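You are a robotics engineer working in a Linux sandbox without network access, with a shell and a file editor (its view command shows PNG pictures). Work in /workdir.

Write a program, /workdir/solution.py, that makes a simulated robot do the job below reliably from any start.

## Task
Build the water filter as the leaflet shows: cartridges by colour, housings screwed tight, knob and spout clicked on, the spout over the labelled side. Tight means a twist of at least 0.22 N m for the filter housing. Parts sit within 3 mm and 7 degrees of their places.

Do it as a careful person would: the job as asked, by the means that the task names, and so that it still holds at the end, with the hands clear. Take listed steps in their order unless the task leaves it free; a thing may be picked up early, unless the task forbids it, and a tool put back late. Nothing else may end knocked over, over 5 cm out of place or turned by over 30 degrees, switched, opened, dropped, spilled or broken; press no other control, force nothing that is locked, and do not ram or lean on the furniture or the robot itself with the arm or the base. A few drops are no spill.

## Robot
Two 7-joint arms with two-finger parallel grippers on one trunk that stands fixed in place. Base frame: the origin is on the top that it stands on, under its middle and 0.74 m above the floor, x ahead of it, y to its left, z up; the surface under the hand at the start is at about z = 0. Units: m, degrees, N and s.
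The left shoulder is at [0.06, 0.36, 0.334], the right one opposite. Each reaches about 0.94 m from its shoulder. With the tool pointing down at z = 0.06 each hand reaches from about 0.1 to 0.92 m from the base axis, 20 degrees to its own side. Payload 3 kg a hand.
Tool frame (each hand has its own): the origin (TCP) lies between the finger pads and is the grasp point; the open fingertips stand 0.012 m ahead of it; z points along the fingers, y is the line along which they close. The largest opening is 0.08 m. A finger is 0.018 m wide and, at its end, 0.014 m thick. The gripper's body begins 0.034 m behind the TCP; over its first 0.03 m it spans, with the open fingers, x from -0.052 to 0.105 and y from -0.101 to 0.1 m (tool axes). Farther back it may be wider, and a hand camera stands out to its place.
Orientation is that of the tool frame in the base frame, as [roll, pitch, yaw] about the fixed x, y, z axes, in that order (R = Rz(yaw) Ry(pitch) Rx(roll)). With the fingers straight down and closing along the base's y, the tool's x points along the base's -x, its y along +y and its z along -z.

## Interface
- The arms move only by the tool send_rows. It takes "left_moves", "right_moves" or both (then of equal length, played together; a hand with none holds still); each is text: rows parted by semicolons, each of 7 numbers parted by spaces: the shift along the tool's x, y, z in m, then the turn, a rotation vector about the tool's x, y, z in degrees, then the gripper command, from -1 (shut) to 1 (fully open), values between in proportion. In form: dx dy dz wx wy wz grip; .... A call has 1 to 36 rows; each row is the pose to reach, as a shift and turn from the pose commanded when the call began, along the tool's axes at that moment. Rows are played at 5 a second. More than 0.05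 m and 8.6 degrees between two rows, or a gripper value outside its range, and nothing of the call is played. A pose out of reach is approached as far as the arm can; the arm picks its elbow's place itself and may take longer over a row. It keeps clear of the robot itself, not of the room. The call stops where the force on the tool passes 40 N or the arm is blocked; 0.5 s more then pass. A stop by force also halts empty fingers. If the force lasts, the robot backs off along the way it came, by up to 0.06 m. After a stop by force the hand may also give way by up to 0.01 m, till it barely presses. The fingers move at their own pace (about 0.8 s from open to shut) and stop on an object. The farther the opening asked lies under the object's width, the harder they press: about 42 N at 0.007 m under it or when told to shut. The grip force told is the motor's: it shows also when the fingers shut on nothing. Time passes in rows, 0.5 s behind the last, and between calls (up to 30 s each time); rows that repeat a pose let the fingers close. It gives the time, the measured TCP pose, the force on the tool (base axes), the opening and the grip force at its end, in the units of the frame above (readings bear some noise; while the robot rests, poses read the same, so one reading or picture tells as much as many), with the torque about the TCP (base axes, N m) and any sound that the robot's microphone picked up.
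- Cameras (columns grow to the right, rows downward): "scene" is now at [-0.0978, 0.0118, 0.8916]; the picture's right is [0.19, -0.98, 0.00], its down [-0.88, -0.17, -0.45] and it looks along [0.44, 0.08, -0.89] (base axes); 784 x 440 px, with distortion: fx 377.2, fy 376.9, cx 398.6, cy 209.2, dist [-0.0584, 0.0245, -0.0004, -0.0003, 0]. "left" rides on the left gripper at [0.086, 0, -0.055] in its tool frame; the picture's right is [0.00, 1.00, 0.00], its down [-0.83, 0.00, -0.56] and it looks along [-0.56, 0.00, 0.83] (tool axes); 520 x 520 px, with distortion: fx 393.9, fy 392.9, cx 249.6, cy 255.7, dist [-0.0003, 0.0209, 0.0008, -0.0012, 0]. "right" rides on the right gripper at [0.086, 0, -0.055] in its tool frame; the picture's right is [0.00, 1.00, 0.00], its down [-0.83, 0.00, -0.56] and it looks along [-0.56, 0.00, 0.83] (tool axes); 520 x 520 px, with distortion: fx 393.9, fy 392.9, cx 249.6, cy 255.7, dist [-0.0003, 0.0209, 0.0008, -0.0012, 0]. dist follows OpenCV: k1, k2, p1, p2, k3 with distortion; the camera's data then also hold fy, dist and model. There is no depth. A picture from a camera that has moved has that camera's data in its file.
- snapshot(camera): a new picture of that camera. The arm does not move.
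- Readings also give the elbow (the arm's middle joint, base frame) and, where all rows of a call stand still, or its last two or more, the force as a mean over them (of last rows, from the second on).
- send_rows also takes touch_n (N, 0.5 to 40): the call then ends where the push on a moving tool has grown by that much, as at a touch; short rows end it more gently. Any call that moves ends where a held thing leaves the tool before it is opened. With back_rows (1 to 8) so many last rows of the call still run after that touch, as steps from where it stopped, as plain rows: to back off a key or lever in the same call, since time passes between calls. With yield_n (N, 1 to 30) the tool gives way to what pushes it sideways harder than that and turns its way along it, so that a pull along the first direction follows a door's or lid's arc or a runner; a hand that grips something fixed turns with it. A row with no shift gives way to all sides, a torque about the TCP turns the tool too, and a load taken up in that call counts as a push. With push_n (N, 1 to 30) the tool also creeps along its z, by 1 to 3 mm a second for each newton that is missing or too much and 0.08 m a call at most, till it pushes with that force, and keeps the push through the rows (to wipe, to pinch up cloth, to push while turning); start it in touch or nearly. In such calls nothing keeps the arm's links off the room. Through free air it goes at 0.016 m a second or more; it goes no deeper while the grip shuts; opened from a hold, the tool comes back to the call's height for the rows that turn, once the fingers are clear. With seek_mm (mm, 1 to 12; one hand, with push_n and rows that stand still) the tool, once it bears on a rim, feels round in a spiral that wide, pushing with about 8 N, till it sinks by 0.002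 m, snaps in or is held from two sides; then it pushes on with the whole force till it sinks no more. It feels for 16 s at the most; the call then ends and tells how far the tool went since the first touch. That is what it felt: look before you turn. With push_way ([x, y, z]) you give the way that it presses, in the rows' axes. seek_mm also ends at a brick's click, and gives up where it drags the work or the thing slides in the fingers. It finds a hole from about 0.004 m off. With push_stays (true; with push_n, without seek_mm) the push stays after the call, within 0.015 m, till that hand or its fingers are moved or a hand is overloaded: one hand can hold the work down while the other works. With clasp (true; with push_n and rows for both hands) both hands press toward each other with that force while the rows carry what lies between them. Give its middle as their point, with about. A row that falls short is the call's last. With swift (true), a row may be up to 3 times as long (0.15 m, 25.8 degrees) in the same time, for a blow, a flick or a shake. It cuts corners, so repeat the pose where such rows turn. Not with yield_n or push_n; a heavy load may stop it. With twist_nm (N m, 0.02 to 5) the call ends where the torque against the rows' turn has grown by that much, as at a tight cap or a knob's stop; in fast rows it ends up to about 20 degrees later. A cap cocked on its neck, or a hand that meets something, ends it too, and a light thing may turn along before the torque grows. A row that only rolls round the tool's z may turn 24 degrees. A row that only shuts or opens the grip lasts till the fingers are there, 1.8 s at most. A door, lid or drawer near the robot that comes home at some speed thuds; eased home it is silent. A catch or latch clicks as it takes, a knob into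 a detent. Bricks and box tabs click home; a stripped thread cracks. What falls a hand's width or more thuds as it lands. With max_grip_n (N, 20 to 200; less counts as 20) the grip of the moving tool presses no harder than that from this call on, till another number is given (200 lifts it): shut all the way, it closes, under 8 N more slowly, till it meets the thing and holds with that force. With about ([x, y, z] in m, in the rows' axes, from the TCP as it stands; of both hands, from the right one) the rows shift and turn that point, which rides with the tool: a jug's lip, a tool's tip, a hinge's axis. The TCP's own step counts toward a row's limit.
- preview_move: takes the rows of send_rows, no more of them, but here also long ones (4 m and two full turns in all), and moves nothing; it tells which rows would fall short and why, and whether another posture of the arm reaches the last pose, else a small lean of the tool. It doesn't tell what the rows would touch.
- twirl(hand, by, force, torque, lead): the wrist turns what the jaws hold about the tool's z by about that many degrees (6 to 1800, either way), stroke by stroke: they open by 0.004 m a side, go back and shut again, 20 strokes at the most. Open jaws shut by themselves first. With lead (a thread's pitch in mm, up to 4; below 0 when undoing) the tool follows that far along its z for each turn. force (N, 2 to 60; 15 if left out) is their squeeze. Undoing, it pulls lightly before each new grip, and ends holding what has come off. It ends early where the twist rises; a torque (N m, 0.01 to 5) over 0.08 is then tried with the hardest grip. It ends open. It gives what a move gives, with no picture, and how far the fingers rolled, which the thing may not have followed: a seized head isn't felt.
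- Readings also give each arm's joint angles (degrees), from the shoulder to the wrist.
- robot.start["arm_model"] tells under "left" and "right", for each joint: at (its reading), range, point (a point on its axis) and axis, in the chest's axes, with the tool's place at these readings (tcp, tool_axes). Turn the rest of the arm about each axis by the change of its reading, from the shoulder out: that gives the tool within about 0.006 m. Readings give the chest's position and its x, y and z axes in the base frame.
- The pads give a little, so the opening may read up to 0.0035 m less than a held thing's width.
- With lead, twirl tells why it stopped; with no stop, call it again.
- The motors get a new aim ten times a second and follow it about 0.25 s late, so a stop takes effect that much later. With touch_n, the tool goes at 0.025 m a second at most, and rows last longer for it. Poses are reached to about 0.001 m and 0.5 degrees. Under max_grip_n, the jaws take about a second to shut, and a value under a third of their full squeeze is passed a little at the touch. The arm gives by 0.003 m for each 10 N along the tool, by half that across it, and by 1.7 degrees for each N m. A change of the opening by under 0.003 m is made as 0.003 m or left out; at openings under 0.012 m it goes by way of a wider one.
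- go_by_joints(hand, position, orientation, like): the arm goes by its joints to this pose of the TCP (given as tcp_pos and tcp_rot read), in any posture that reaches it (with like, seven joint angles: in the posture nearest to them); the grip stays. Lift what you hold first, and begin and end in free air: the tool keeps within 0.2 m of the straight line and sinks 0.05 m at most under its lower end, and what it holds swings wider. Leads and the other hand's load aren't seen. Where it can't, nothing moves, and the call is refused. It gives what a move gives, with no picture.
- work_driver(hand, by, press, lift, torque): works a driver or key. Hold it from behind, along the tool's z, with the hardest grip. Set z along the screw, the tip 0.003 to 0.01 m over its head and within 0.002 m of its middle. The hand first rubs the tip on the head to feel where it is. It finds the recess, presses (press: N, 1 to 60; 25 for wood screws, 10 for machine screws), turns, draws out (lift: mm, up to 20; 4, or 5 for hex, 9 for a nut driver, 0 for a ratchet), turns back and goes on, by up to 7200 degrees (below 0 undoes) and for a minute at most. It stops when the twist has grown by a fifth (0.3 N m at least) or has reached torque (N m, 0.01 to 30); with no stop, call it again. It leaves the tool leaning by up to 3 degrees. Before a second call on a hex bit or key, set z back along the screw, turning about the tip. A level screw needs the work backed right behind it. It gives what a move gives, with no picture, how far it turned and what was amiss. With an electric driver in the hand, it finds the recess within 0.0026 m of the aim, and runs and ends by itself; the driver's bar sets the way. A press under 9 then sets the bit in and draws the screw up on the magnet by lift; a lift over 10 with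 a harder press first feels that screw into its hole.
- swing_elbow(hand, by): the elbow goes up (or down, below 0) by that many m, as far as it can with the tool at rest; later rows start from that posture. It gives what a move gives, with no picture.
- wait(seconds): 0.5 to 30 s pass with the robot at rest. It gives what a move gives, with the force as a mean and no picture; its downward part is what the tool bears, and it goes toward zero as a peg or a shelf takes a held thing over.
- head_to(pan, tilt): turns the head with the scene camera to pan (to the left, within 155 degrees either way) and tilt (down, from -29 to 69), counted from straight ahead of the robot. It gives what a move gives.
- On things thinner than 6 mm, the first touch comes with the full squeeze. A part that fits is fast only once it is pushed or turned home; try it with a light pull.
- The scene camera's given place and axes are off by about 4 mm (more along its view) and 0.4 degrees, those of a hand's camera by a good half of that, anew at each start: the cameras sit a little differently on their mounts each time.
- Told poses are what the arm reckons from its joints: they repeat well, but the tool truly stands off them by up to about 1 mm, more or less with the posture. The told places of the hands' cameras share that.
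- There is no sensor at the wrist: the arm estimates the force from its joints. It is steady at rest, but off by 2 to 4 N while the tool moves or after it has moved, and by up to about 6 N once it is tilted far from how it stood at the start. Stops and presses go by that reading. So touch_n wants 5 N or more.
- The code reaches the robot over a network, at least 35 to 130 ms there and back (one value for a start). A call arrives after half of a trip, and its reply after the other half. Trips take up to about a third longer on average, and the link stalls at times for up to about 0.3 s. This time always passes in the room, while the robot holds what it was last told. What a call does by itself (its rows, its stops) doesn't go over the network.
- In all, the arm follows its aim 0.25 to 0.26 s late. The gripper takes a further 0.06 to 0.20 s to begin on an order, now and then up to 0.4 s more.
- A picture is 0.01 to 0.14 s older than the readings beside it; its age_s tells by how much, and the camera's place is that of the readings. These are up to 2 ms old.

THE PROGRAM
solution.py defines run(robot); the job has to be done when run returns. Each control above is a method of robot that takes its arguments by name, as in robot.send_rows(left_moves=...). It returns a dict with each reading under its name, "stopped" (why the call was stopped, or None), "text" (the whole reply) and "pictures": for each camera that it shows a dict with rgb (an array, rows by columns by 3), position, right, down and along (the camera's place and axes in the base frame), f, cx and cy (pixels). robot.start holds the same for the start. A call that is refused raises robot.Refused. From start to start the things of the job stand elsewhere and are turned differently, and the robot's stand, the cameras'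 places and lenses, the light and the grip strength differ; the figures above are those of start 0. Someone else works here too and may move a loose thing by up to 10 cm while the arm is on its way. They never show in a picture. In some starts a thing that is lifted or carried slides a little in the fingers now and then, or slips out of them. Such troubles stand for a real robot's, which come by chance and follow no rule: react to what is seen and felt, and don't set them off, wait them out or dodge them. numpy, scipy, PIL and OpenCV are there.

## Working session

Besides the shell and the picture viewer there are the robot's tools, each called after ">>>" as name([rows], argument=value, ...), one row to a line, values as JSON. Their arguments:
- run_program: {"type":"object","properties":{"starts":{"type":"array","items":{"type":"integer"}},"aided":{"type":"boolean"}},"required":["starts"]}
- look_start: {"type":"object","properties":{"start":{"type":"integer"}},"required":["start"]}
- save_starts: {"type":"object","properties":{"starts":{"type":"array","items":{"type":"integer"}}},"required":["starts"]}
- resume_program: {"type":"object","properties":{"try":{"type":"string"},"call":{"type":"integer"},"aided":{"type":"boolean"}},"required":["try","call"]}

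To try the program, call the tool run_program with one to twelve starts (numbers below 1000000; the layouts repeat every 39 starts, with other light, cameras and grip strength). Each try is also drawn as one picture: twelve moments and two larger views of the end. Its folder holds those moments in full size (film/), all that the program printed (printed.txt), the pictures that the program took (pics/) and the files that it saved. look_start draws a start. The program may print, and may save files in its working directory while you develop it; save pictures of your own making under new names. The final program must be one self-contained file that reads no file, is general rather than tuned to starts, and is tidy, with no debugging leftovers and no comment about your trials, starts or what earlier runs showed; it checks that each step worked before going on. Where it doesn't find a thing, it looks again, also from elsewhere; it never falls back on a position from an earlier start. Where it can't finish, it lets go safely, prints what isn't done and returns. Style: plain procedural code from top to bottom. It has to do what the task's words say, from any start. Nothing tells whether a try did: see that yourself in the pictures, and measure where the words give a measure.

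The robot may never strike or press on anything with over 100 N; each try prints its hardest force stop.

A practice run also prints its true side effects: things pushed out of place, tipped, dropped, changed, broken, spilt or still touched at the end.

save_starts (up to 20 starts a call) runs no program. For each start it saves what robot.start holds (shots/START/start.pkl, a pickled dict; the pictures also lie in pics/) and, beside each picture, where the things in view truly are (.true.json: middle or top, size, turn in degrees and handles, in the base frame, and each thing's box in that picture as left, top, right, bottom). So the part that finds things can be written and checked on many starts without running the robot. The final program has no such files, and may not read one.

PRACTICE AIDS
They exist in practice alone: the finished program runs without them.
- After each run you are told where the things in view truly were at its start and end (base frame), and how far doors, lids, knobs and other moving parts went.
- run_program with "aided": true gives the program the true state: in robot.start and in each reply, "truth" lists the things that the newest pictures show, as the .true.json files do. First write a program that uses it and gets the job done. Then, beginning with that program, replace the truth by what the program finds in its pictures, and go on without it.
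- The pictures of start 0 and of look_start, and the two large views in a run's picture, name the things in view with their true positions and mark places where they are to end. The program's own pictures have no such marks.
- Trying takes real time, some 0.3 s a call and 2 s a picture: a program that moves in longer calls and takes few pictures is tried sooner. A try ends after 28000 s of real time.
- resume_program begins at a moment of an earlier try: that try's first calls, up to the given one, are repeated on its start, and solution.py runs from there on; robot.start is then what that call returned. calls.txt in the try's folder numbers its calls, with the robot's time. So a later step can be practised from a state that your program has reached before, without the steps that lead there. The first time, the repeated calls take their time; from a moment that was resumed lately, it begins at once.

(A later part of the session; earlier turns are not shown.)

```bash
cd /workdir && cat src/p4.py src/p5.py
```

```text
# ---------------------------------------------------------------------------------- pictures

def project(view, points):
    """The pixels of points, and how far ahead of the camera they lie."""
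    local = (points - view['pose'][:3, 3]) @ view['pose'][:3, :3]
    ahead = local[..., Z].clip(1e-4)
    x, y = local[..., X] / ahead, local[..., Y] / ahead
    k1, k2, p1, p2, k3 = view['dist']
    square = np.minimum(x * x + y * y, 4)
    radial = 1 + square * (k1 + square * (k2 + square * k3))
    u = x * radial + 2 * p1 * x * y + p2 * (square + 2 * x * x)
    v = y * radial + 2 * p2 * x * y + p1 * (square + 2 * y * y)
    return np.stack([view['f'] * u + view['cx'], view['fy'] * v + view['cy']], -1)


def in_frame(view, pixels):
    height, width = view['image'].shape[:2]
    u, v = pixels[..., 0], pixels[..., 1]
    return (u > 2) & (u < width - 3) & (v > 2) & (v < height - 3)


def sample(view, image, points):
    """The picture's values at those of the points that lie in it."""
    pixels = project(view, points)
    u, v = np.rint(pixels[in_frame(view, pixels)]).astype(int).T
    return image[v, u]


def colour_maps(view):
    """How much each pixel is of each colour, judged against the table's wood in this camera."""
    red, green, blue = np.moveaxis(np.log(view['image'] + 4), -1, 0)
    colour = np.stack([red - blue, green - (red + blue) / 2, (red + green + blue) / 3], -1)
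    if view['camera'] not in state['wood']:
        table = sample(view, colour, grid(np.arange(0.15, 0.7, 0.01), np.arange(-0.5, 0.5, 0.01), 0))
        state['wood'][view['camera']] = np.median(table[table[:, 0] > np.median(table[:, 0]) - 0.2], 0)
    warmth, tint, light = np.moveaxis(colour - state['wood'][view['camera']], -1, 0)
    slope = np.hypot(*np.gradient(light))
    maps = {'light': light, 'warmth': warmth, 'edge': ramp(slope, 0.04, 0.1),
            'black': ramp(light, -0.6, -1.0), 'dark': ramp(light, 0.25, -0.1),
            'red': cv2.dilate(ramp(tint, -0.04, -0.16) * ramp(warmth, -0.3, -0.1), np.ones((3, 3))),
            'blue': ramp(warmth, -0.7, -1.0) * ramp(light, -1.7, -1.3),
            'grey': ramp(warmth, -0.22, -0.4) * ramp(warmth, -0.95, -0.75) * ramp(light, -1.2, -0.9),
            'beige': ramp(warmth, -0.45, -0.33) * ramp(tint - 0.12 * warmth, 0.005, 0.03)
            * ramp(light, -1.0, -0.6), 'wood': ramp(warmth, -0.3, -0.15)}
    maps['other'] = 1 - maps['wood']
    maps['thin'] = cv2.morphologyEx(maps['other'], cv2.MORPH_TOPHAT, np.ones((17, 17)))
    maps['pale'] = maps['other'] * ramp(light, 0.1, 0.4)
    return maps


def robot_solids(camera):
    """What of the robot may stand in a camera's view."""
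    solids = list(STAND)
    for hand in HANDS:
        shown = (BALL_LINK < 7) | (hand != camera)
        solids += [rod(r, (-0.8 * r, 0.8 * r), frame=shift(*centre))
                   for centre, r in zip(arm_balls(hand, joints(hand))[shown], BALL_RADIUS[shown])]
        solids += placed(tool_pose(hand), fingers(reading(hand, 'finger_gap')))
    return solids


def take_picture(camera):
    time.sleep(0.2)
    picture = state['robot'].snapshot(camera=camera)['pictures'][camera]
    left, _, right = np.linalg.svd(np.column_stack([picture[k] for k in ('right', 'down', 'along')]))
    pose = shift(*picture['position'])
    pose[:3, :3] = left @ right
    view = {key: picture[key] for key in ('f', 'fy', 'cx', 'cy', 'dist')}
    view.update(camera=camera, pose=pose @ state['mount'].get(camera, np.eye(4)),
                image=cv2.GaussianBlur(picture['rgb'].astype(np.float32), (0, 0), 0.7),
                robot=robot_solids(camera))
    view['maps'] = colour_maps(view)
    return view


def solids_of(names):
    return [solid for name in names
            for solid in placed(things[name]['pose'], SOLIDS[things[name]['kind']])]


def all_but(*names):
    return [name for name in things if name not in names]


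# ---------------------------------------------------------------------------------- fitting outlines

def outline_points(view, kind, pose, hiding):
    """Points, in the thing's frame, on its visible outlines, with the outlines' normals."""
    points, normals = [], []
    for part in OUTLINES[kind]:
        pixels = project(view, apply(pose, part)).clip(-1e4, 1e4)
        corners = cv2.convexHull(pixels.astype(np.float32), returnPoints=False).ravel()
        ends = np.roll(corners, -1)
        sides = pixels[ends] - pixels[corners]
        run = np.r_[0, np.cumsum(length(sides))]
        at = np.arange(1.5, run[-1], max(3, run[-1] / 600))
        side = np.searchsorted(run, at, 'right') - 1
        share = ((at - run[side]) / length(sides[side]))[:, None]
        points.append(part[corners[side]] * (1 - share) + part[ends[side]] * share)
        normals.append(sides[side, ::-1] * [1, -1] / length(sides[side])[:, None])
    points, normals = np.vstack(points), np.vstack(normals)
    origin = view['pose'][:3, 3]
    rays = apply(pose, points) - origin
    far = length(rays)
    rays /= far[:, None]
    shown = (in_frame(view, project(view, apply(pose, points)))
             & (first_hit(origin, rays, placed(pose, SOLIDS[kind]), -0.0006) > far - 0.002)
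             & (first_hit(origin, rays, hiding + view['robot'], 0.0015) > far - 0.003))
    return points[shown], normals[shown]


def edge_strengths(view, pixels, normals, offsets):
    """How sharply the colour changes at these offsets along each normal."""
    along = np.r_[offsets[0] - 0.5, offsets, offsets[-1] + 0.5]
    line = (pixels[:, None] + along[:, None] * normals[:, None]).astype(np.float32)
    colours = cv2.remap(view['image'], line[..., 0], line[..., 1], cv2.INTER_CUBIC,
                        borderMode=cv2.BORDER_REPLICATE)
    change = colours[:, 2:] - colours[:, :-2]
    brightness = change.mean(-1)
    return np.hypot(brightness, 2 * length(change - brightness[..., None]))


def best_guess(strengths, offsets, effects, now):
    """Search at random, ever more narrowly, for the change that lays most outline on edges."""
    gain = ramp(strengths, 2, 9) * (strengths >= cv2.dilate(strengths, np.ones((1, 9))) * 0.7)
    rows = np.arange(len(gain))[:, None]
    guesses = np.zeros((1, len(now)))
    for spread in (1.0, 0.6, 0.35, 0.2, 0.1, 0.05):
        guesses = np.repeat(guesses, 1500 // len(guesses), 0)
        guesses[1:] += state['random'].normal(0, spread, guesses[1:].shape)
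        blurred = cv2.GaussianBlur(gain, (41, 1), 1 + 4 * spread)
        at = np.rint((effects @ guesses.T - offsets[0]) * 2).astype(int).clip(0, len(offsets) - 1)
        score = blurred[rows, at].mean(0) / blurred.max(1).mean().clip(1e-6)
        guesses = guesses[np.argsort(0.004 * length(guesses + now) ** 2 - score)[:30]]
    return guesses[0]


def fit(views, kind, pose, frame, spread, hiding, mount_spread=np.zeros(6)):
    """Fit a thing's outlines to pictures.

    The thing may shift and turn in the given frame, and the camera on its mount, by about the
    given spreads. Returns the thing's pose, the camera's correction and the share of the outline
    that lies on edges.
    """
    spread = np.r_[spread, mount_spread]
    steps = np.diag(spread)[spread > 0]
    change = np.zeros(len(steps))

    def posed(change):
        motion = change @ steps
        return frame @ as_pose(motion[:6]) @ inverse(frame) @ pose, as_pose(motion[6:])

    def pixels_of(view, points, change):
        thing, mount = posed(change)
        return project(dict(view, pose=view['pose'] @ mount), apply(thing, points))

    for span in (45, 12, 4, 2.5, 2):
        offsets = np.arange(-span, span + 0.1, 0.5)
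        strengths, effects = [], []
        for view in views:
            thing, mount = posed(change)
            points, normals = outline_points(dict(view, pose=view['pose'] @ mount), kind, thing, hiding)
            if len(points):
                pixels = pixels_of(view, points, change)
                strengths.append(edge_strengths(view, pixels, normals, offsets))
                effects.append(np.column_stack([
                    ((pixels_of(view, points, change + 0.01 * step) - pixels) * normals).sum(1) * 100
                    for step in np.eye(len(change))]))
        if sum(map(len, strengths)) < 12:
            return pose, np.eye(4), 0.0
        strengths, effects = np.vstack(strengths), np.vstack(effects)
        if span > 5:
            scale = span / 45
            some = slice(None, None, len(strengths) // 400 + 1)
            change = change + scale * best_guess(strengths[some], offsets, effects[some] * scale,
                                                 change / scale * (span == 45))
            continue
        middle, before, after = strengths[:, 1:-1], strengths[:, :-2], strengths[:, 2:]
        peaks = middle * (middle >= after) * (middle > before) * np.exp(-(offsets[1:-1] / span) ** 2)
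        at = np.arange(len(peaks)), peaks.argmax(1)
        bend = np.maximum(2 * middle[at] - before[at] - after[at], 1e-6)
        miss = offsets[1:-1][at[1]] + (0.25 * (after[at] - before[at]) / bend).clip(-0.5, 0.5)
        weight = ramp(peaks.max(1), 2, 7)
        step = np.zeros(len(change))
        for tolerance in (span / 2, span / 3, 0.7, 0.6):
            trust = weight / (1 + ((miss - effects @ step) / tolerance) ** 2) ** 2
            normal = effects.T @ (effects * trust[:, None]) + np.eye(len(change))
            step = np.linalg.solve(normal, effects.T @ (trust * miss) - change)
        change = change + step
    return *posed(change), float(np.mean(weight * np.exp(-(miss - effects @ step) ** 2)))


# ---------------------------------------------------------------------------------- finding things
# A clue is (colour, points in the thing's frame, the way that they face).

def all_round(colour, points):
    return colour, points, points * 0


def on_top(colour, points):
    return colour, points, points * 0 + [0, 0, 1]


def on_side(colour, radius, *heights):
    points = circles(*[(radius, z) for z in heights], count=12)
    return colour, points, points * [1, 1, 0] / radius


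def on_ends(colour, radius, height):
    points = circles((radius, 0), (radius, height), count=10)
    return colour, points, np.sign(points - height / 2) * [0, 0, 1]


def both(*clues):
    return clues[0][0], *(np.vstack([clue[part] for clue in clues]) for part in (1, 2))


def standing(kind):
    """A stance is (resting pose, the turns to try, more clues)."""
    colour, points, normals = on_side('wood', SIZE[kind][0] + 0.014, 0)
    return np.eye(4), [0], [(colour, points, normals + [0, 0, 0.3])]


def lying(kind):
    radius, height = SIZE[kind]
    around = np.vstack([grid(0, [-radius - 0.014, radius + 0.014], np.linspace(0, height, 4)),
                        grid(0, [-0.01, 0.01], [-0.02, height + 0.02])])
    return (shift(z=radius) @ turn(Y, 90) @ shift(z=-height / 2), np.arange(0, 180, 12),
            [('wood', around, around * 0 + [-1, 0, 0])])


def cartridge_clues(colour):
    return [on_side(colour, 0.018, 0.056), on_side(colour, 0.018, 0.012, 0.035, 0.077, 0.1),
            both(on_ends('grey', 0.013, 0.112), on_side('grey', 0.0185, 0.002, 0.11)),
            on_ends('dark', 0.002, 0.112)]


SPOUT_LINE = np.vstack([grid(0, 0, np.arange(0.02, 0.12, 0.015)),
                        (ARCH @ turn(Y, np.arange(0, 200, 15)) @ [-0.035, 0, 0, 1])[:, :3]])
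CLUES = {
    'leaflet': [on_top('other', apply(LEAFLET_FRONT, grid(0, [-0.02, 0.02], [0.03, 0.1, 0.2]))),
                on_top('edge', apply(LEAFLET_FRONT, np.vstack([
                    grid(0, [-0.21, 0.21], np.linspace(0, 0.297, 8)),
                    grid(0, np.linspace(-0.21, 0.21, 8), [0, 0.297])]))),
                on_top('pale', apply(LEAFLET_FRONT, grid(0, np.linspace(-0.2, 0.2, 9), [0.01, 0.29]))),
                on_top('wood', np.vstack([grid(-0.11, np.linspace(-0.2, 0.2, 9), 0),
                                          grid([-0.09, -0.06, -0.03], [-0.24, 0.24], 0)]))],
    'base': [on_top('grey', circles((0.015, 0.036), (0.035, 0.036), count=6)),
             on_top('grey', grid(np.linspace(-0.17, 0.17, 9), [-0.036, 0.036], 0.036)),
             on_top('wood', np.vstack([grid(np.linspace(-0.17, 0.17, 6), [-0.068, 0.068], 0.02),
                                       grid([-0.2, 0.2], [-0.03, 0, 0.03], 0.02)])),
             on_top('pale', grid([-0.172, -0.092, -0.008, 0.075, 0.128, 0.172], [-0.02, 0.02], 0.036)),
             on_top('dark', np.vstack([circles((0.014, 0.05), x=x, count=6) for x in NECKS]))],
    'board': [on_top('edge', circles((0.005, 0.02), (0.012, 0.02), count=6)),
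              on_top('wood', grid(np.linspace(-0.14, 0.14, 6), [-0.034, 0.034], 0.012)),
              on_top('edge', np.vstack([grid(np.linspace(-0.15, 0.15, 10), [-0.04, 0.04], 0.012),
                                        grid([-0.15, 0.15], np.linspace(-0.04, 0.04, 10), 0.012)])),
              on_top('edge', grid(np.linspace(-0.14, 0.09, 8), [-0.012, 0.012], 0.02)),
              *[on_top(colour, apply(HOLDERS['board'] @ turn(Y, SPOUT_LEAN), SPOUT_LINE))
                for colour in ('edge', 'other')]],
    'ring': [on_top('red', circles((0.026, 0.004), count=24))],
    'housing': [on_side('grey', 0.027, 0.055, 0.075),
                both(on_side('pale', 0.028, 0.005, 0.015), on_top('pale', circles((0.027, 0.02), count=6))),
                both(on_side('pale', 0.028, 0.116, 0.124), on_top('pale', circles((0.02, 0.13), count=12))),
                on_side('other', 0.026, 0.03, 0.05, 0.08, 0.1), on_side('dark', 0.026, 0.04, 0.065, 0.09)],
    'knob': [both(on_side('blue', 0.013, 0.004, 0.014), on_ends('blue', 0.008, 0.02))],
    'spout': [all_round('thin', SPOUT_LINE[4:5]), all_round('thin', SPOUT_LINE[:7]),
              all_round('thin', SPOUT_LINE[7:]), all_round('other', SPOUT_LINE)],
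    **{f'{colour} cartridge': cartridge_clues(colour) for colour in COLOURS},
}
STANCES = {
    'leaflet': [(np.eye(4), np.arange(-50, 51, 5), [])],
    'base': [(np.eye(4), np.arange(0, 360, 8), [])],
    'board': [(np.eye(4), np.arange(0, 360, 8), [])],
    'ring': [(np.eye(4), [0], [])],
    'cartridge': [standing('cartridge'), lying('cartridge')],
    'housing': [standing('housing'), lying('housing')],
    'knob': [standing('knob')],
}
LEVEL_BONUS = {'ring': 0.08, 'cartridge': 0.1, 'housing': 0.08, 'knob': 0.1, 'spout': 0}
ASKEW = {'ring': ([0, 12, 24, 36, 50], 0), 'spout': ([60, 75, 90, 105, 120], [-115, -90, -65, 65, 90, 115])}


def hide(view, solids, grow=0.008, before=0.04):
    """Note, for every third pixel, how far the view is free: up to a little before these solids."""
    if 'free' not in view:
        height, width = view['image'].shape[:2]
        pixels = grid(np.arange(1, width + 1, 3), np.arange(1, height + 1, 3), 0)[:, None, :2]
        lens = np.array([[view['f'], 0, view['cx']], [0, view['fy'], view['cy']], [0, 0, 1]])
        rays = cv2.undistortPoints(pixels.copy(), lens, np.array(view['dist']))[:, 0]
        rays = np.c_[rays, np.ones(len(rays))] @ view['pose'][:3, :3].T
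        view['rays'] = rays / length(rays)[:, None]
        view['free'] = np.full(((width + 2) // 3, (height + 2) // 3), np.inf)
    hit = first_hit(view['pose'][:3, 3], view['rays'], solids, grow) - before
    view['free'] = np.minimum(view['free'], hit.reshape(view['free'].shape))


def agreement(views, clue, poses, blur):
    """For each pose, how much of a clue's colour the pictures show at its points."""
    colour, points, normals = clue
    places, facing = apply(poses, points), normals @ np.swapaxes(poses[:, :3, :3], 1, 2)
    total, weight = 0.002 * len(points), 0.02 * len(points)
    for view in views:
        pixels = project(view, places)
        inside = in_frame(view, pixels)
        u, v = np.moveaxis(np.rint(pixels * inside[..., None]).astype(int), -1, 0)
        rays = view['pose'][:3, 3] - places
        far = length(rays)
        seen = inside * (view['free'][u // 3, v // 3] > far)
        seen = seen * ((facing * rays).sum(-1) / far - 0.15 + (length(normals) == 0)).clip(0)
        total += (seen * cv2.GaussianBlur(view['maps'][colour], (0, 0), blur)[v, u]).sum(1)
        weight += seen.sum(1)
    return total / weight


def search(views, clues, stance, turns, spots):
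    """The pose that fits the clues best, and how well, from 0 to 1.

    The stance is tried at the spots with the given turns, each a yaw, a tilt and a roll.
    """
    def poses(guesses):
        yaw, tilt, roll = guesses[:, 3:].T
        return shift(*guesses[:, :3].T) @ turn(Z, yaw) @ turn(Y, tilt) @ turn(Z, roll) @ stance

    random, varies = state['random'], np.ptp(turns, axis=0) > 0
    score = agreement(views, clues[0], shift(*spots.T) @ stance, 3)
    spots = spots[np.argsort(-score)[:min(2500, (score > 0.4 * score.max()).sum())]]
    guesses = np.c_[np.repeat(spots, len(turns), 0), np.tile(turns, (len(spots), 1))]
    guesses = random.permutation(guesses)[:120000]
    scatter = np.r_[0.005, 0.005, 0.005 * varies[1], varies * [3, 5, 10]]
    for blur, spread in ((3, 1.0), *[(2, 0.6)] * (1 + 4 * varies[1]), (1.2, 0.3), (1, 0.15), (0.8, 0)):
        score = np.ones(len(guesses))
        for clue in clues[1:] + clues[:1]:
            score = score * (agreement(views, clue, poses(guesses), blur) + 0.02)
            best = np.argsort(-score)[:max(1500, len(score) // 2)]
            guesses, score = guesses[best], score[best]
        if spread:
            guesses = np.repeat(guesses[:75], 20, 0)
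            guesses += random.normal(0, spread, guesses.shape) * scatter
    return poses(guesses)[0], score[0] ** (1 / len(clues))


def table_limits(views):
    """The table's far, right and left edges."""
    xs, ys = np.arange(0.2, 1.0, 0.01), np.arange(-0.9, 0.9, 0.01)
    shown = agreement(views, on_top('wood', np.zeros((1, 3))), shift(*grid(xs, ys, 0).T), 1)
    wood = cv2.morphologyEx((shown > 0.6).reshape(len(xs), -1).astype(np.uint8), cv2.MORPH_OPEN,
                            np.ones((4, 4)))
    across = ys[wood[:45].mean(0) > 0.25]
    along = xs[wood[:, (ys > across.min()) & (ys < across.max())].mean(1) > 0.25]
    return along.max(), across.min(), across.max()


def carry(name, pose):
    """Give a thing a new pose, and with it those that ride on it."""
    motion = pose @ inverse(things[name]['pose'])
    for other, thing in things.items():
        if other == name or thing['on'] == name:
            thing['pose'] = motion @ thing['pose']


def middle_of(name):
    thing = things[name]
    return (thing['pose'] @ shift(z=MIDDLE.get(thing['kind'], 0)))[:3, 3]


def in_holder(name):
    return name == 'spout' and tilt_of(things[name]['pose']) < 10


def hole_below(views, pose):
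    """Above zero if the pictures show the knob's hole at its underside, below zero if at its top."""
    total, weight = 0, 1
    for view, end in itertools.product(views, (0, 1)):
        face, side = pose @ shift(z=end * SIZE['knob'][1]), 2 * end - 1
        ray = view['pose'][:3, 3] - face[:3, 3]
        facing = max(side * face[:3, Z] @ ray / length(ray) - 0.25, 0) / length(ray)
        light = sample(view, view['maps']['light'], apply(face, circles((0.0012, 0), (0.008, 0), count=8)))
        if len(light) == 16:
            total -= side * facing * (np.clip(light[8:].mean() - light[:8].mean(), 0, 0.3) - 0.15)
            weight += facing
    return total / weight


def lifted_clear(name, pose):
    """The pose, raised a little if the thing would else stick in what it lies on."""
    shape, solids = apply(pose, SKINS[things[name]['kind']]), surroundings(name)
    rise = next((z for z in np.arange(0, 0.006, 0.001)
                 if distance(shape + [0, 0, z], solids).min() > 0.001), 0)
    return shift(z=rise) @ pose


def best_fit(views, name, spread):
    """Fit a thing's outlines in the ways that it can have moved; gives its pose and the share."""
    kind, pose = things[name]['kind'], things[name]['pose']
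    hiding, lost = solids_of(all_but(name)), name in state['lost']
    if in_holder(name):
        return fit(views, kind, pose, shift(*pose[:3, 3]), [0.0003, 0.0003, 0, 0.5, 0.5, 6], hiding)[::2]
    frame, starts, fits = shift(*middle_of(name)), [pose], []
    if kind == 'housing' or (kind == 'knob' and lost):
        starts.append(pose @ shift(z=SIZE[kind][1]) @ turn(Y, 180))
    spin = 0 if kind in SIZE and abs(pose[Z, Z]) > 0.999 else 400 * spread
    for start in starts:
        pose, _, share = fit(views, kind, start, frame, [spread, spread, 0, 0, 0, spin], hiding)
        if lost:
            askew, _, more = fit(views, kind, start, frame, [spread] * 3 + [1500 * spread] * 3, hiding)
            note('fit', name, [(pose, 0, share), (askew, 0, more)])
            if more > share + LEVEL_BONUS[kind]:
                pose, share = lifted_clear(name, askew), more
        fits.append((share + (hole_below(views, pose) if kind == 'knob' else 0), pose, share))
    note('fit', name, [(f[1], 0, f[2]) for f in fits])
    return max(fits, key=lambda found: found[0])[1:]


def kind_of(name):
    return next(word for word in name.split() if word in SOLIDS)


def clues_of(name):
    if name == 'board' and not riders('base'):
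        rings = np.vstack([circles((0.026, 0.024), x=x, count=8) for x in RINGS_ON_BOARD])
        return CLUES[name][:2] + [on_top('red', rings)] + CLUES[name][2:]
    return CLUES.get(name) or CLUES[kind_of(name)]


def spots_on_table(heights):
    far, right, left = state['table']
    return grid(np.arange(0.05, far, 0.01), np.arange(right + 0.02, left - 0.02, 0.01), heights)


def level_places(views, name):
    """Where a thing may rest in its usual way, as (pose, what it rides on)."""
    if name == 'spout':
        yaws = np.arange(0, 360, 20) if name in state['lost'] else [0]
        holders = [holder for holder in HOLDERS if holder in things][:1 + (name in state['lost'])]
        return [(things[holder]['pose'] @ HOLDERS[holder] @ turn(Z, yaw) @ turn(Y, SPOUT_LEAN),
                 'board' if holder == 'board' else None) for holder in holders for yaw in yaws]
    spots = spots_on_table(0)
    if 'board' in things:
        spots[distance(spots + [0, 0, 0.01], solids_of(['board'])) < 0.005, Z] = 0.02
    taken = solids_of(all_but('board', name, *riders(name))) + STAND
    spots = spots[distance(spots + [0, 0, 0.004], taken) > 0.005]
    pose, score = max((search(views, clues_of(name) + more, stance, grid(yaws, 0, 0), spots)
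                       for stance, yaws, more in STANCES[kind_of(name)]), key=lambda found: found[1])
    note('find', name, score)
    return [(pose, 'board' if pose[Z, 3] == 0.02 else None)] if score > 0.45 else []


def askew_places(views, name):
    """Where a thing may lie after a fall, on or against others."""
    kind, places = kind_of(name), []
    views = [{key: view[key] for key in view if key != 'free'} for view in views]
    under = [other for other, thing in things.items()
             if other in HOLDERS or (thing['kind'], kind) == ('cartridge', 'housing')]
    for view in views:
        hide(view, solids_of(under), 0.003, 0)
        hide(view, view['robot'] + solids_of(all_but(*under)), 0.005, 1)
    spots = spots_on_table(np.arange(0.005, 0.12, 0.012))
    turns = grid(np.arange(0, 360, 12), *ASKEW.get(kind, (np.arange(0, 91, 15), 0)))
    for _ in range(3):
        pose, score = search(views, clues_of(name), shift(z=-MIDDLE[kind]), turns, spots)
        note('find', name, score)
        spots = spots[length(spots - (pose @ shift(z=MIDDLE[kind]))[:3, 3]) > 0.025]
        places += [(pose, None)] * bool(score > 0.4)
    return places


def find(views, name, spread):
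    """Search the pictures for a thing, and add it to the things if it is there."""
    places, kind = level_places(views, name), kind_of(name)
    level, found = len(places), []
    if name in state['lost']:
        places += askew_places(views, name)
    for index, (pose, on) in enumerate(places):
        things[name] = {'kind': kind, 'pose': pose, 'on': on}
        fitted, share = best_fit(views, name, spread)
        del things[name]
        if share > 0.33:
            found.append((share + LEVEL_BONUS.get(kind, 0) * (index < level), fitted, on))
        elif name not in state['lost']:
            found.append((0, pose, on))
    if found:
        _, pose, on = max(found, key=lambda place: place[0])
        things[name] = {'kind': kind, 'pose': pose, 'on': on}
    return bool(found)
```

```bash
cd /workdir && cat src/p6.py src/p7.py
```

```text
# ---------------------------------------------------------------------------------- planning
# A hold is a thing's pose in the tool's frame, a grip the tool's pose in the thing's frame.

def grasp(kind, lean, depth):
    """The hold of a thing taken this far under its top, which leans toward the camera."""
    return turn(Y, -lean) @ turn(X, 180) @ shift(z=depth - SIZE[kind][1])


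def slanted_holds(kind):
    foot = SIZE[kind][1] - 0.012
    return [grasp(kind, *way) for way in (
        (25, 0.012), (-25, 0.012), (45, 0.012), (-45, 0.01), (-60, 0.012), (75, 0.012), (90, 0.012), (90, 0.03),
        (90, 0.05), (-90, 0.06), (90, 0.085), (-90, 0.1), (-105, foot), (120, foot), (135, foot))]


HOLDS = {
    'ring': [shift(0, side * 0.026, FINGERTIP) @ turn(X, 180) for side in (1, -1)],
    'cartridge': [grasp('cartridge', 0, 0.015), *slanted_holds('cartridge')],
    'housing': [grasp('housing', 0, 0.011), *slanted_holds('housing')],
    'knob': [grasp('knob', *way) for way in ((0, 0.003), (20, 0.003), (-20, 0.003), (35, 0.003), (-45, 0.007),
                                             (70, 0.008), (90, 0.01), (160, 0.016), (180, 0.017))],
    'spout': [*[turn(Z, yaw) @ turn(Y, 180) @ shift(-0.003, 0, -0.138) for yaw in (0, 180)],
              *[shift(z=0.0065) @ turn(Y, 90) @ turn(Z, side) @ shift(z=-height)
                for height in (0.085, 0.065) for side in (90, -90)]],
}
OPENING = {'ring': 0.014, 'cartridge': 0.053, 'housing': 0.071, 'knob': 0.042, 'spout': 0.028}
SKINS = {kind: skin(SOLIDS[kind], 0.016) for kind in HOLDS}
FINGER_SKINS = {kind: np.minimum(skin(fingers(opening), 0.01), [1, 1, FINGERTIP - 0.002])
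                for kind, opening in OPENING.items()}
BODY_SKIN = skin(GRIPPER_BODY, 0.016)
SAFE_HEIGHT = 0.215
NO_SITE = {'cost': np.inf}


def cheapest(sites):
    return min(sites, key=lambda site: site['cost'], default=NO_SITE)


def first_site(sites):
    return next((site for site in sites if site['cost'] < np.inf), NO_SITE)


def riders(*names):
    return [name for name, thing in things.items() if thing['on'] in names]


def surroundings(*ignored):
    """The table, the wall, what stands beside the table, and the things."""
    far, right, left = state['table']
    room = [block((-1, 2), (-2, 2), (-1, -0.003)), block((far, 2), (-2, 2), (-1, 2)),
            block((0.1, 2), (-2, right - 0.03), (-1, 0.3)), block((0.1, 2), (left + 0.05, 2), (-1, 0.3))]
    return room + solids_of(all_but(*ignored))


def parked(hand, place):
    """The posture in which an arm leaves most room to the other one, which works at this place."""
    away = place[:2] - [0.06, -0.36 * MIRROR[hand]]
    facing = np.degrees(np.arctan2(MIRROR[hand] * away[Y], away[X])).clip(-30, 80)
    return PARKED + (length(away) < 0.3) * (facing - PARKED[0]) * np.array([1, 0, -1, 0, 0, 0, 0])


def ball_gap(centres, radii, other_centres, other_radii):
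    square = ((centres ** 2).sum(-1)[..., None] + (other_centres ** 2).sum(-1)[..., None, :]
              - 2 * centres @ np.swapaxes(other_centres, -1, -2))
    return (np.sqrt(abs(square)) - radii[:, None] - other_radii).min((-1, -2))


def arm_room(hand, posture, solids, other_posture, last_link=7):
    """The room that an arm has to spare from the solids and the robot; below zero is too little."""
    balls, other = arm_balls(hand, posture), arm_balls(OTHER[hand], other_posture)
    moving, outer, inner = BALL_LINK > 2, BALL_LINK > 4, BALL_LINK < 3
    counted = moving & (BALL_LINK <= last_link)
    return np.min([
        (distance(balls[:, counted], solids) - BALL_RADIUS[counted]).min(1) - 0.008,
        (distance(balls[:, moving], STAND[:2]) - BALL_RADIUS[moving]).min(1) - 0.008,
        ball_gap(balls[:, moving], BALL_RADIUS[moving], other, BALL_RADIUS) - 0.035,
        ball_gap(balls[:, outer], BALL_RADIUS[outer], balls[:, inner], BALL_RADIUS[inner]) - 0.015,
        np.minimum(posture - LOWEST, HIGHEST - posture).min(1) * 0.01 - 0.02], 0)


def strain(hand, posture):
    """A cost that favours a high elbow, and joints far from their limits and near where they are."""
    margin = np.minimum(posture - LOWEST, HIGHEST - posture).clip(0)
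    return ((0.4 / (margin + 2)).sum(1) + 0.001 * abs(posture[:, 2])
            + 0.0004 * abs(posture - joints(hand)).max(1) + 0.66 - links(hand, posture)[:, 4, Z, 3])


def gripper_room(kind, tools, path, solids, finger_solids):
    """The room that the open gripper has to spare along a path of shifts from each tool pose."""
    room = np.where((abs(tools[:, Z, Y]) < 0.3) & (tools[:, Z, Z] < 0.1), 1.0, -1.0)
    for points, near, margin in ((FINGER_SKINS[kind], finger_solids, 0.002), (BODY_SKIN, solids, 0.009)):
        for offset in path:
            if room.max() > 0:
                gaps = distance(apply(tools[room > 0], points) + offset, near + STAND, 0.04)
                room[room > 0] = np.minimum(room[room > 0], gaps.min(1) - margin)
    return room


def turning_room(hand, posture, index, way, tools, room, solids, other):
    """How many degrees the tool can go on from each posture through a circle of poses."""
    free, span = True, 0
    for step in range(1, 12):
        at = (index + way * step) % len(tools)
        posture, arrived = follow(hand, posture, tools[at])
        free = (free & arrived & (room[at] > 0) & (arm_room(hand, posture, solids, other, 6) > 0)
                & (np.minimum(posture - LOWEST, HIGHEST - posture)[:, 6] > 15))
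        span = span + free * 360 / len(tools)
    return span


def best_site(hand, name, pose, hold, screwing=False, turns=np.arange(0, 360, 15), aside=np.zeros(3),
              on_base=False):
    """The best way for a hand to come straight down to a thing at this pose, and go up again.

    A site gives the grip, the posture to begin from, how far the thing is drawn aside before it is
    lifted and, for screwing, the turn back and ahead.
    """
    kind = things[name]['kind']
    shape, solids = apply(pose, SKINS[kind]), surroundings(name)
    heights = np.linspace(0, 0.1 if screwing else SAFE_HEIGHT - shape[:, Z].min(), 7)
    rises, enough = grid(0, 0, heights), heights > 0.07
    way_out = np.vstack([rises[1:] + aside, *[part * aside + [0, 0, 0.006] for part in (0.5, 1) if aside.any()]])
    if not screwing:
        above = surroundings(name, *['base', *riders('base')] * on_base)
        if distance(shape + way_out[:, None], above, 0.01).min() < 0.003:
            return NO_SITE
        enough &= distance(shape + rises[:, None], solids, 0.03).min(1) > 0.02
    grips = turn(Z, turns if kind in SIZE else [0]) @ inverse(hold)
    tools, other = pose @ grips, parked(OTHER[hand], pose[:3, 3])
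    room = gripper_room(kind, tools, [*rises[[0, 1, 2, 4, 6]], *way_out[:len(way_out) * aside.any()]], solids,
                        surroundings(name, *['base'] * on_base))
    found = [postures(hand, tool) if spare > 0 else np.zeros((0, 7)) for tool, spare in zip(tools, room)]
    index, low = np.repeat(np.arange(len(tools)), [len(some) for some in found]), np.vstack(found)
    if not len(low):
        return NO_SITE
    whim = state['whim'] * (state['random'].random(len(tools)) + state['random'].random())
    cost = (0.002 / (abs(room) + 0.002) + abs(tools[:, Z, Y]) + whim)[index] + strain(hand, low)
    best = np.argsort(cost)[:400]
    spare = arm_room(hand, low[best], solids, other, 6)
    order = np.argsort(cost[best] + 0.002 / spare.clip(1e-9))[:40]
    index, low, cost, spare = index[best[order]], low[best[order]], cost[best[order]], spare[order]
    back = ahead = 0 * cost
    if screwing:
        back, ahead = (turning_room(hand, low, index, way, tools, room, solids, other) for way in (1, -1))
        cost += 100 / (back + ahead + 1e-9)
    site, high = NO_SITE, low
    for level in range(1, len(rises)):
        high, arrived = follow(hand, high, shift(*rises[level]) @ tools[index])
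        spare = np.minimum(spare, arm_room(hand, high, solids, other, 6)) * arrived
        if enough[level] and spare.max() > 0:
            free = (spare > 0) & (arm_room(hand, high, solids, other) > -0.005)
            total = (cost + 0.002 / (spare.clip(0) + 0.003) + 0.5 * strain(hand, high)
                     + 10 * (heights[-1] - heights[level]) + np.where(free, 0, np.inf))
            best = total.argmin()
            if total[best] < min(site['cost'], 5):
                site = {'cost': total[best], 'hand': hand, 'name': name, 'pose': pose, 'hold': hold,
                        'grip': grips[index[best]], 'above': high[best], 'aside': aside,
                        'back': back[best], 'ahead': ahead[best]}
    return site


def fitting_site(hand, name, place, hold):
    """The site for fitting a thing; none if it hangs too slanted in the fingers."""
    if hold[Z, Z] > (-0.3 if name == 'knob' else -0.87):
        return NO_SITE
    return best_site(hand, name, things['base']['pose'] @ place, hold, on_base=True)


def holder_site(hand, hold):
    """A site for standing the spout loosely in a holder from which a hand can take it by its arch."""
    sites = []
    for holder, yaw in itertools.product([name for name in HOLDERS if name in things], range(0, 360, 15)):
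        pose = things[holder]['pose'] @ HOLDERS[holder] @ turn(Z, yaw)
        site = best_site(hand, 'spout', pose, hold)
        if site['cost'] < 2 and any(best_site(one, 'spout', pose, top)['cost'] < 1.5
                                    for top in HOLDS['spout'][:2] for one in HANDS):
            sites.append(dict(site, holder=holder, place=HOLDERS[holder] @ turn(Z, yaw)))
    return cheapest(sites)


def resting_stances(kind, upright):
    """The ways to put a thing down; a knob may be let go slanted, and tips over by itself."""
    if kind == 'knob':
        tipping = shift(z=0.026) @ turn(Y, 22 if upright else 112) @ shift(z=-0.01)
        return np.array([np.eye(4)] * upright + list(turn(Z, np.arange(0, 360, 90)) @ tipping))
    if kind == 'spout':
        return turn(Z, np.arange(0, 360, 45))[:, None] @ shift(z=0.009) @ turn(X, np.array([90, -90])) @ shift(z=-0.08)
    return np.eye(4)[None] if upright else turn(Z, np.arange(0, 360, 90)) @ lying(kind)[0]


def resting_site(hand, name, hold, place, upright):
    """A site in free room on the table, upright only where a hand can take the thing on from there."""
    kind = things[name]['kind']
    if kind == 'spout' and upright:
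        return holder_site(hand, hold)
    table = surroundings(*things)
    stances = [stance for stance in resting_stances(kind, upright).reshape(-1, 4, 4) if gripper_room(
        kind, stance @ turn(Z, np.array([0, 180])) @ inverse(hold), [[0.4, 0, 0]], table, table).max() > 0]
    takers = [(one, top) for top in HOLDS[kind][:2] for one in HANDS
              if stances and upright and fitting_site(one, name, place, top)['cost'] < np.inf]
    far, right, left = state['table']
    spots = grid(np.arange(0.2, far - 0.12, 0.03), np.arange(right + 0.1, left - 0.1, 0.03), 0)
    solids = solids_of(all_but(name)) + STAND
    room = np.min([distance(spots + [0, 0, z], solids, 0.1 if upright else 0.2) for z in (0.02, 0.12)], 0)
    goal = (things['base']['pose'] @ place)[:3, 3]
    cost = (0.3 * length(spots - goal) + 0.3 * length(spots - middle_of(name)) - 3 * room
            + abs(length(spots - [0.06, -0.36 * MIRROR[hand], 0]) - 0.45))
    cost[room < (0.055 if upright else 0.09)] = np.inf
    for _ in range(10):
        if cost.min() < np.inf:
            spot = spots[cost.argmin()]
            cost[length(spots - spot) < 0.08] = np.inf
            for stance in stances:
                site = best_site(hand, name, shift(*spot) @ stance, hold)
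                if site['cost'] < 2 and (not upright or any(best_site(one, name, shift(*spot), top)['cost'] < 1.5
                                                            for one, top in takers)):
                    return site
    return NO_SITE


def picking_site(names, place):
    """Choose one of the things, a hand and a hold: to fit it at once, or else to put it better."""
    for asides in (np.zeros((1, 3)), circles((0.035, 0), (0.07, 0), count=8)):
        picks, best = [], NO_SITE
        for name in sorted(names, key=lambda name: round(tilt_of(things[name]['pose']) / 90)):
            for hold, hand in itertools.product(HOLDS[things[name]['kind']], HANDS):
                if best['cost'] > 1.2 or best['hold'] is hold:
                    site = first_site(best_site(hand, name, things[name]['pose'], hold, aside=aside)
                                      for aside in asides)
                    if site['cost'] < np.inf:
                        picks.append(site)
                        more = fitting_site(hand, name, place, hold)['cost'] + 3 * (1 + hold[Z, Z])
                        best = cheapest([best, dict(site, cost=site['cost'] + more, easy=site['cost'] < 1.6)])
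            if best.get('easy'):
                return best
        for upright, site in itertools.product((True, False), sorted(picks, key=lambda site: site['cost'])):
            if upright or (best is NO_SITE and tilt_of(site['pose']) > 45):
                if resting_site(site['hand'], site['name'], site['hold'], place, upright)['cost'] < np.inf:
                    return site
        if best is not NO_SITE:
            return best
    return NO_SITE


def screwing_site(name):
    site = NO_SITE
    for hold in HOLDS['housing'][:3]:
        if site['cost'] > 1.8:
            site = cheapest([site] + [best_site(hand, name, things[name]['pose'], hold, True, on_base=True)
                                      for hand in HANDS])
    return site


def route(hand, goal):
    """Postures between which the arm, with its load, can go straight to the goal."""
    load = state['load'] if state['load'] and state['load']['hand'] == hand else None
    solids = surroundings(*[load['name']] if load else [])
    start, other = joints(hand), joints(OTHER[hand])

    def room(posture):
        spare = arm_room(hand, posture, solids, other)
        if load:
            shape = apply(tool_at(hand, posture) @ load['hold'], SKINS[things[load['name']]['kind']])
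            inner = BALL_LINK < 5
            spare = np.min([
                spare, distance(shape, solids + STAND).min(1) - 0.015,
                ball_gap(arm_balls(hand, posture)[:, inner], BALL_RADIUS[inner], shape, 0.015),
                ball_gap(arm_balls(OTHER[hand], other), BALL_RADIUS, shape, 0.015)], 0)
        return spare

    def passable(first, second):
        steps = np.arange(int(abs(first - second).max() / 2) + 3)
        spare = room(np.linspace(first, second, len(steps)))
        need = np.minimum(spare[0] + 0.001 * steps, spare[-1] + 0.001 * steps[::-1])
        return (spare > np.minimum(need - 0.004, 0.008)).all()

    if passable(start, goal):
        return [goal]
    random = state['random']
    middles = np.vstack([np.linspace(start, goal, 200), np.linspace(start, OVERHEAD, 100),
                         np.linspace(goal, OVERHEAD, 100)])
    middles += random.normal(0, 1, middles.shape) * random.uniform(3, 30, (len(middles), 1))
    nodes = np.vstack([start, goal, middles[room(middles) > 0.025]])
    cost = length(nodes[:, None] - nodes) ** 1.2 + 100
    for _ in range(150):
        before = dijkstra(cost, indices=1, return_predecessors=True)[1]
        path = [0]
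        while before[path[-1]] >= 0:
            path.append(before[path[-1]])
        blocked = next(((a, b) for a, b in zip(path, path[1:]) if not passable(nodes[a], nodes[b])), None)
        if blocked:
            cost[blocked] = cost[blocked[::-1]] = np.inf
        elif path[-1] == 1:
            return nodes[path[1:]]
    raise Trouble('the arm has no free way')


# ---------------------------------------------------------------------------------- looking round

LOOSE = ['leaflet', 'housing 1', 'housing 2', 'housing 3', 'blue cartridge', 'black cartridge',
         'beige cartridge', 'knob', 'board', 'ring 1', 'ring 2', 'ring 3', 'spout']


def travel(hand, posture):
    if abs(joints(hand) - posture).max() > 3:
        for waypoint in route(hand, posture):
            swing(hand, waypoint)


def refit(views, name, spread):
    """Measure a thing near where it is expected; tell whether it is there."""
    pose, share = best_fit(views, name, spread)
    if share > 0.33:
        carry(name, pose)
    return share > 0.33


def locate(views, name, spread):
    if not refit(views, name, spread):
        raise Trouble(f'the {name} is not where it was')


def find_all(views):
    """Find the base and all that is neither fitted nor held; tell what is missing."""
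    held = [state['load']['name']] if state['load'] else []
    hand_views = [view for view in views if view['camera'] != 'scene']
    for view in views:
        view.pop('free', None)
        hide(view, view['robot'] + solids_of(held))
    state['table'] = table_limits(views)
    if not ('base' in things and refit(hand_views, 'base', 0.003)):
        for pose, _ in level_places(views, 'base'):
            things.setdefault('base', {'kind': 'base', 'pose': pose, 'on': None})
            carry('base', pose)
        if not ('base' in things and refit(hand_views, 'base', 0.006)):
            return ['base']
    base = things['base']['pose']
    for view in views:
        if view['camera'] == 'scene':
            view['pose'] = view['pose'] @ fit([view], 'base', base, base, np.zeros(6), solids_of(all_but('base')),
                                              [0.003, 0.003, 0.004, 0.4, 0.4, 0.4])[1]
    for name in all_but('base', *riders('base'), *held):
        if not refit(views, name, 0.003):
            lose(name)
    for view in views:
        del view['free']
        hide(view, view['robot'] + solids_of(all_but('board', *riders('board'))))
    for name in LOOSE:
        if name not in things:
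            find(views, name, 0.003)
        if name in things and name != 'board':
            for view in views:
                hide(view, solids_of([name]))
    return [name for name in LOOSE if name not in things]


def survey():
    """Look over the table from above, and from the sides while something is missing."""
    for hand in sorted(HANDS, key=lambda hand: tool_pose(hand)[Z, 3]):
        travel(hand, OVERHEAD)
    views = [take_picture(camera) for camera in (*HANDS, 'scene')]
    missing = find_all(views)
    for posture, hand in itertools.product(ASIDE, HANDS):
        if missing:
            travel(OTHER[hand], PARKED)
            travel(hand, posture)
            views += [take_picture(hand)]
            missing = find_all(views)
    note('survey', missing)


def calibrate(hand):
    """Find how a hand's camera sits on its mount, from pictures of the base taken all round."""
    middle, views = things['base']['pose'][:3, 3], []
    travel(OTHER[hand], PARKED)
    for quarter, height in enumerate((0.3, 0.24, 0.3, 0.24)):
        tools = (shift(*middle) @ turn(Z, 90 * quarter + np.array([0, 25, -25]))
                 @ shift(0.67 * height - 0.073, 0, height) @ turn(X, 180))
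        found = np.vstack([postures(hand, tool) for tool in tools])
        if len(found):
            found = found[arm_room(hand, found, surroundings(), PARKED) > 0.015]
        if len(found):
            travel(hand, found[strain(hand, found).argmin()])
            views.append(take_picture(hand))
    base = things['base']['pose']
    _, mount, share = fit(views, 'base', base, base, [0.004, 0.004, 0, 0, 0, 1], solids_of(all_but('base')),
                          [0.002, 0.002, 0.003, 0.25, 0.25, 0.25])
    note('mount', hand, len(views), share, as_motion(mount))
    if share > 0.4:
        state['mount'][hand] = mount
    return views


def read_labels(views):
    """The colours of the labels, neck by neck."""
    def likeness(colour, x):
        label = apply(things['base']['pose'], grid(np.linspace(x - 0.01, x + 0.01, 5), -0.036, 0.036))
        return sum(sample(view, view['maps'][colour], label).sum() for view in views)

    return max(itertools.permutations(COLOURS), key=lambda order: sum(map(likeness, order, NECKS)))
```

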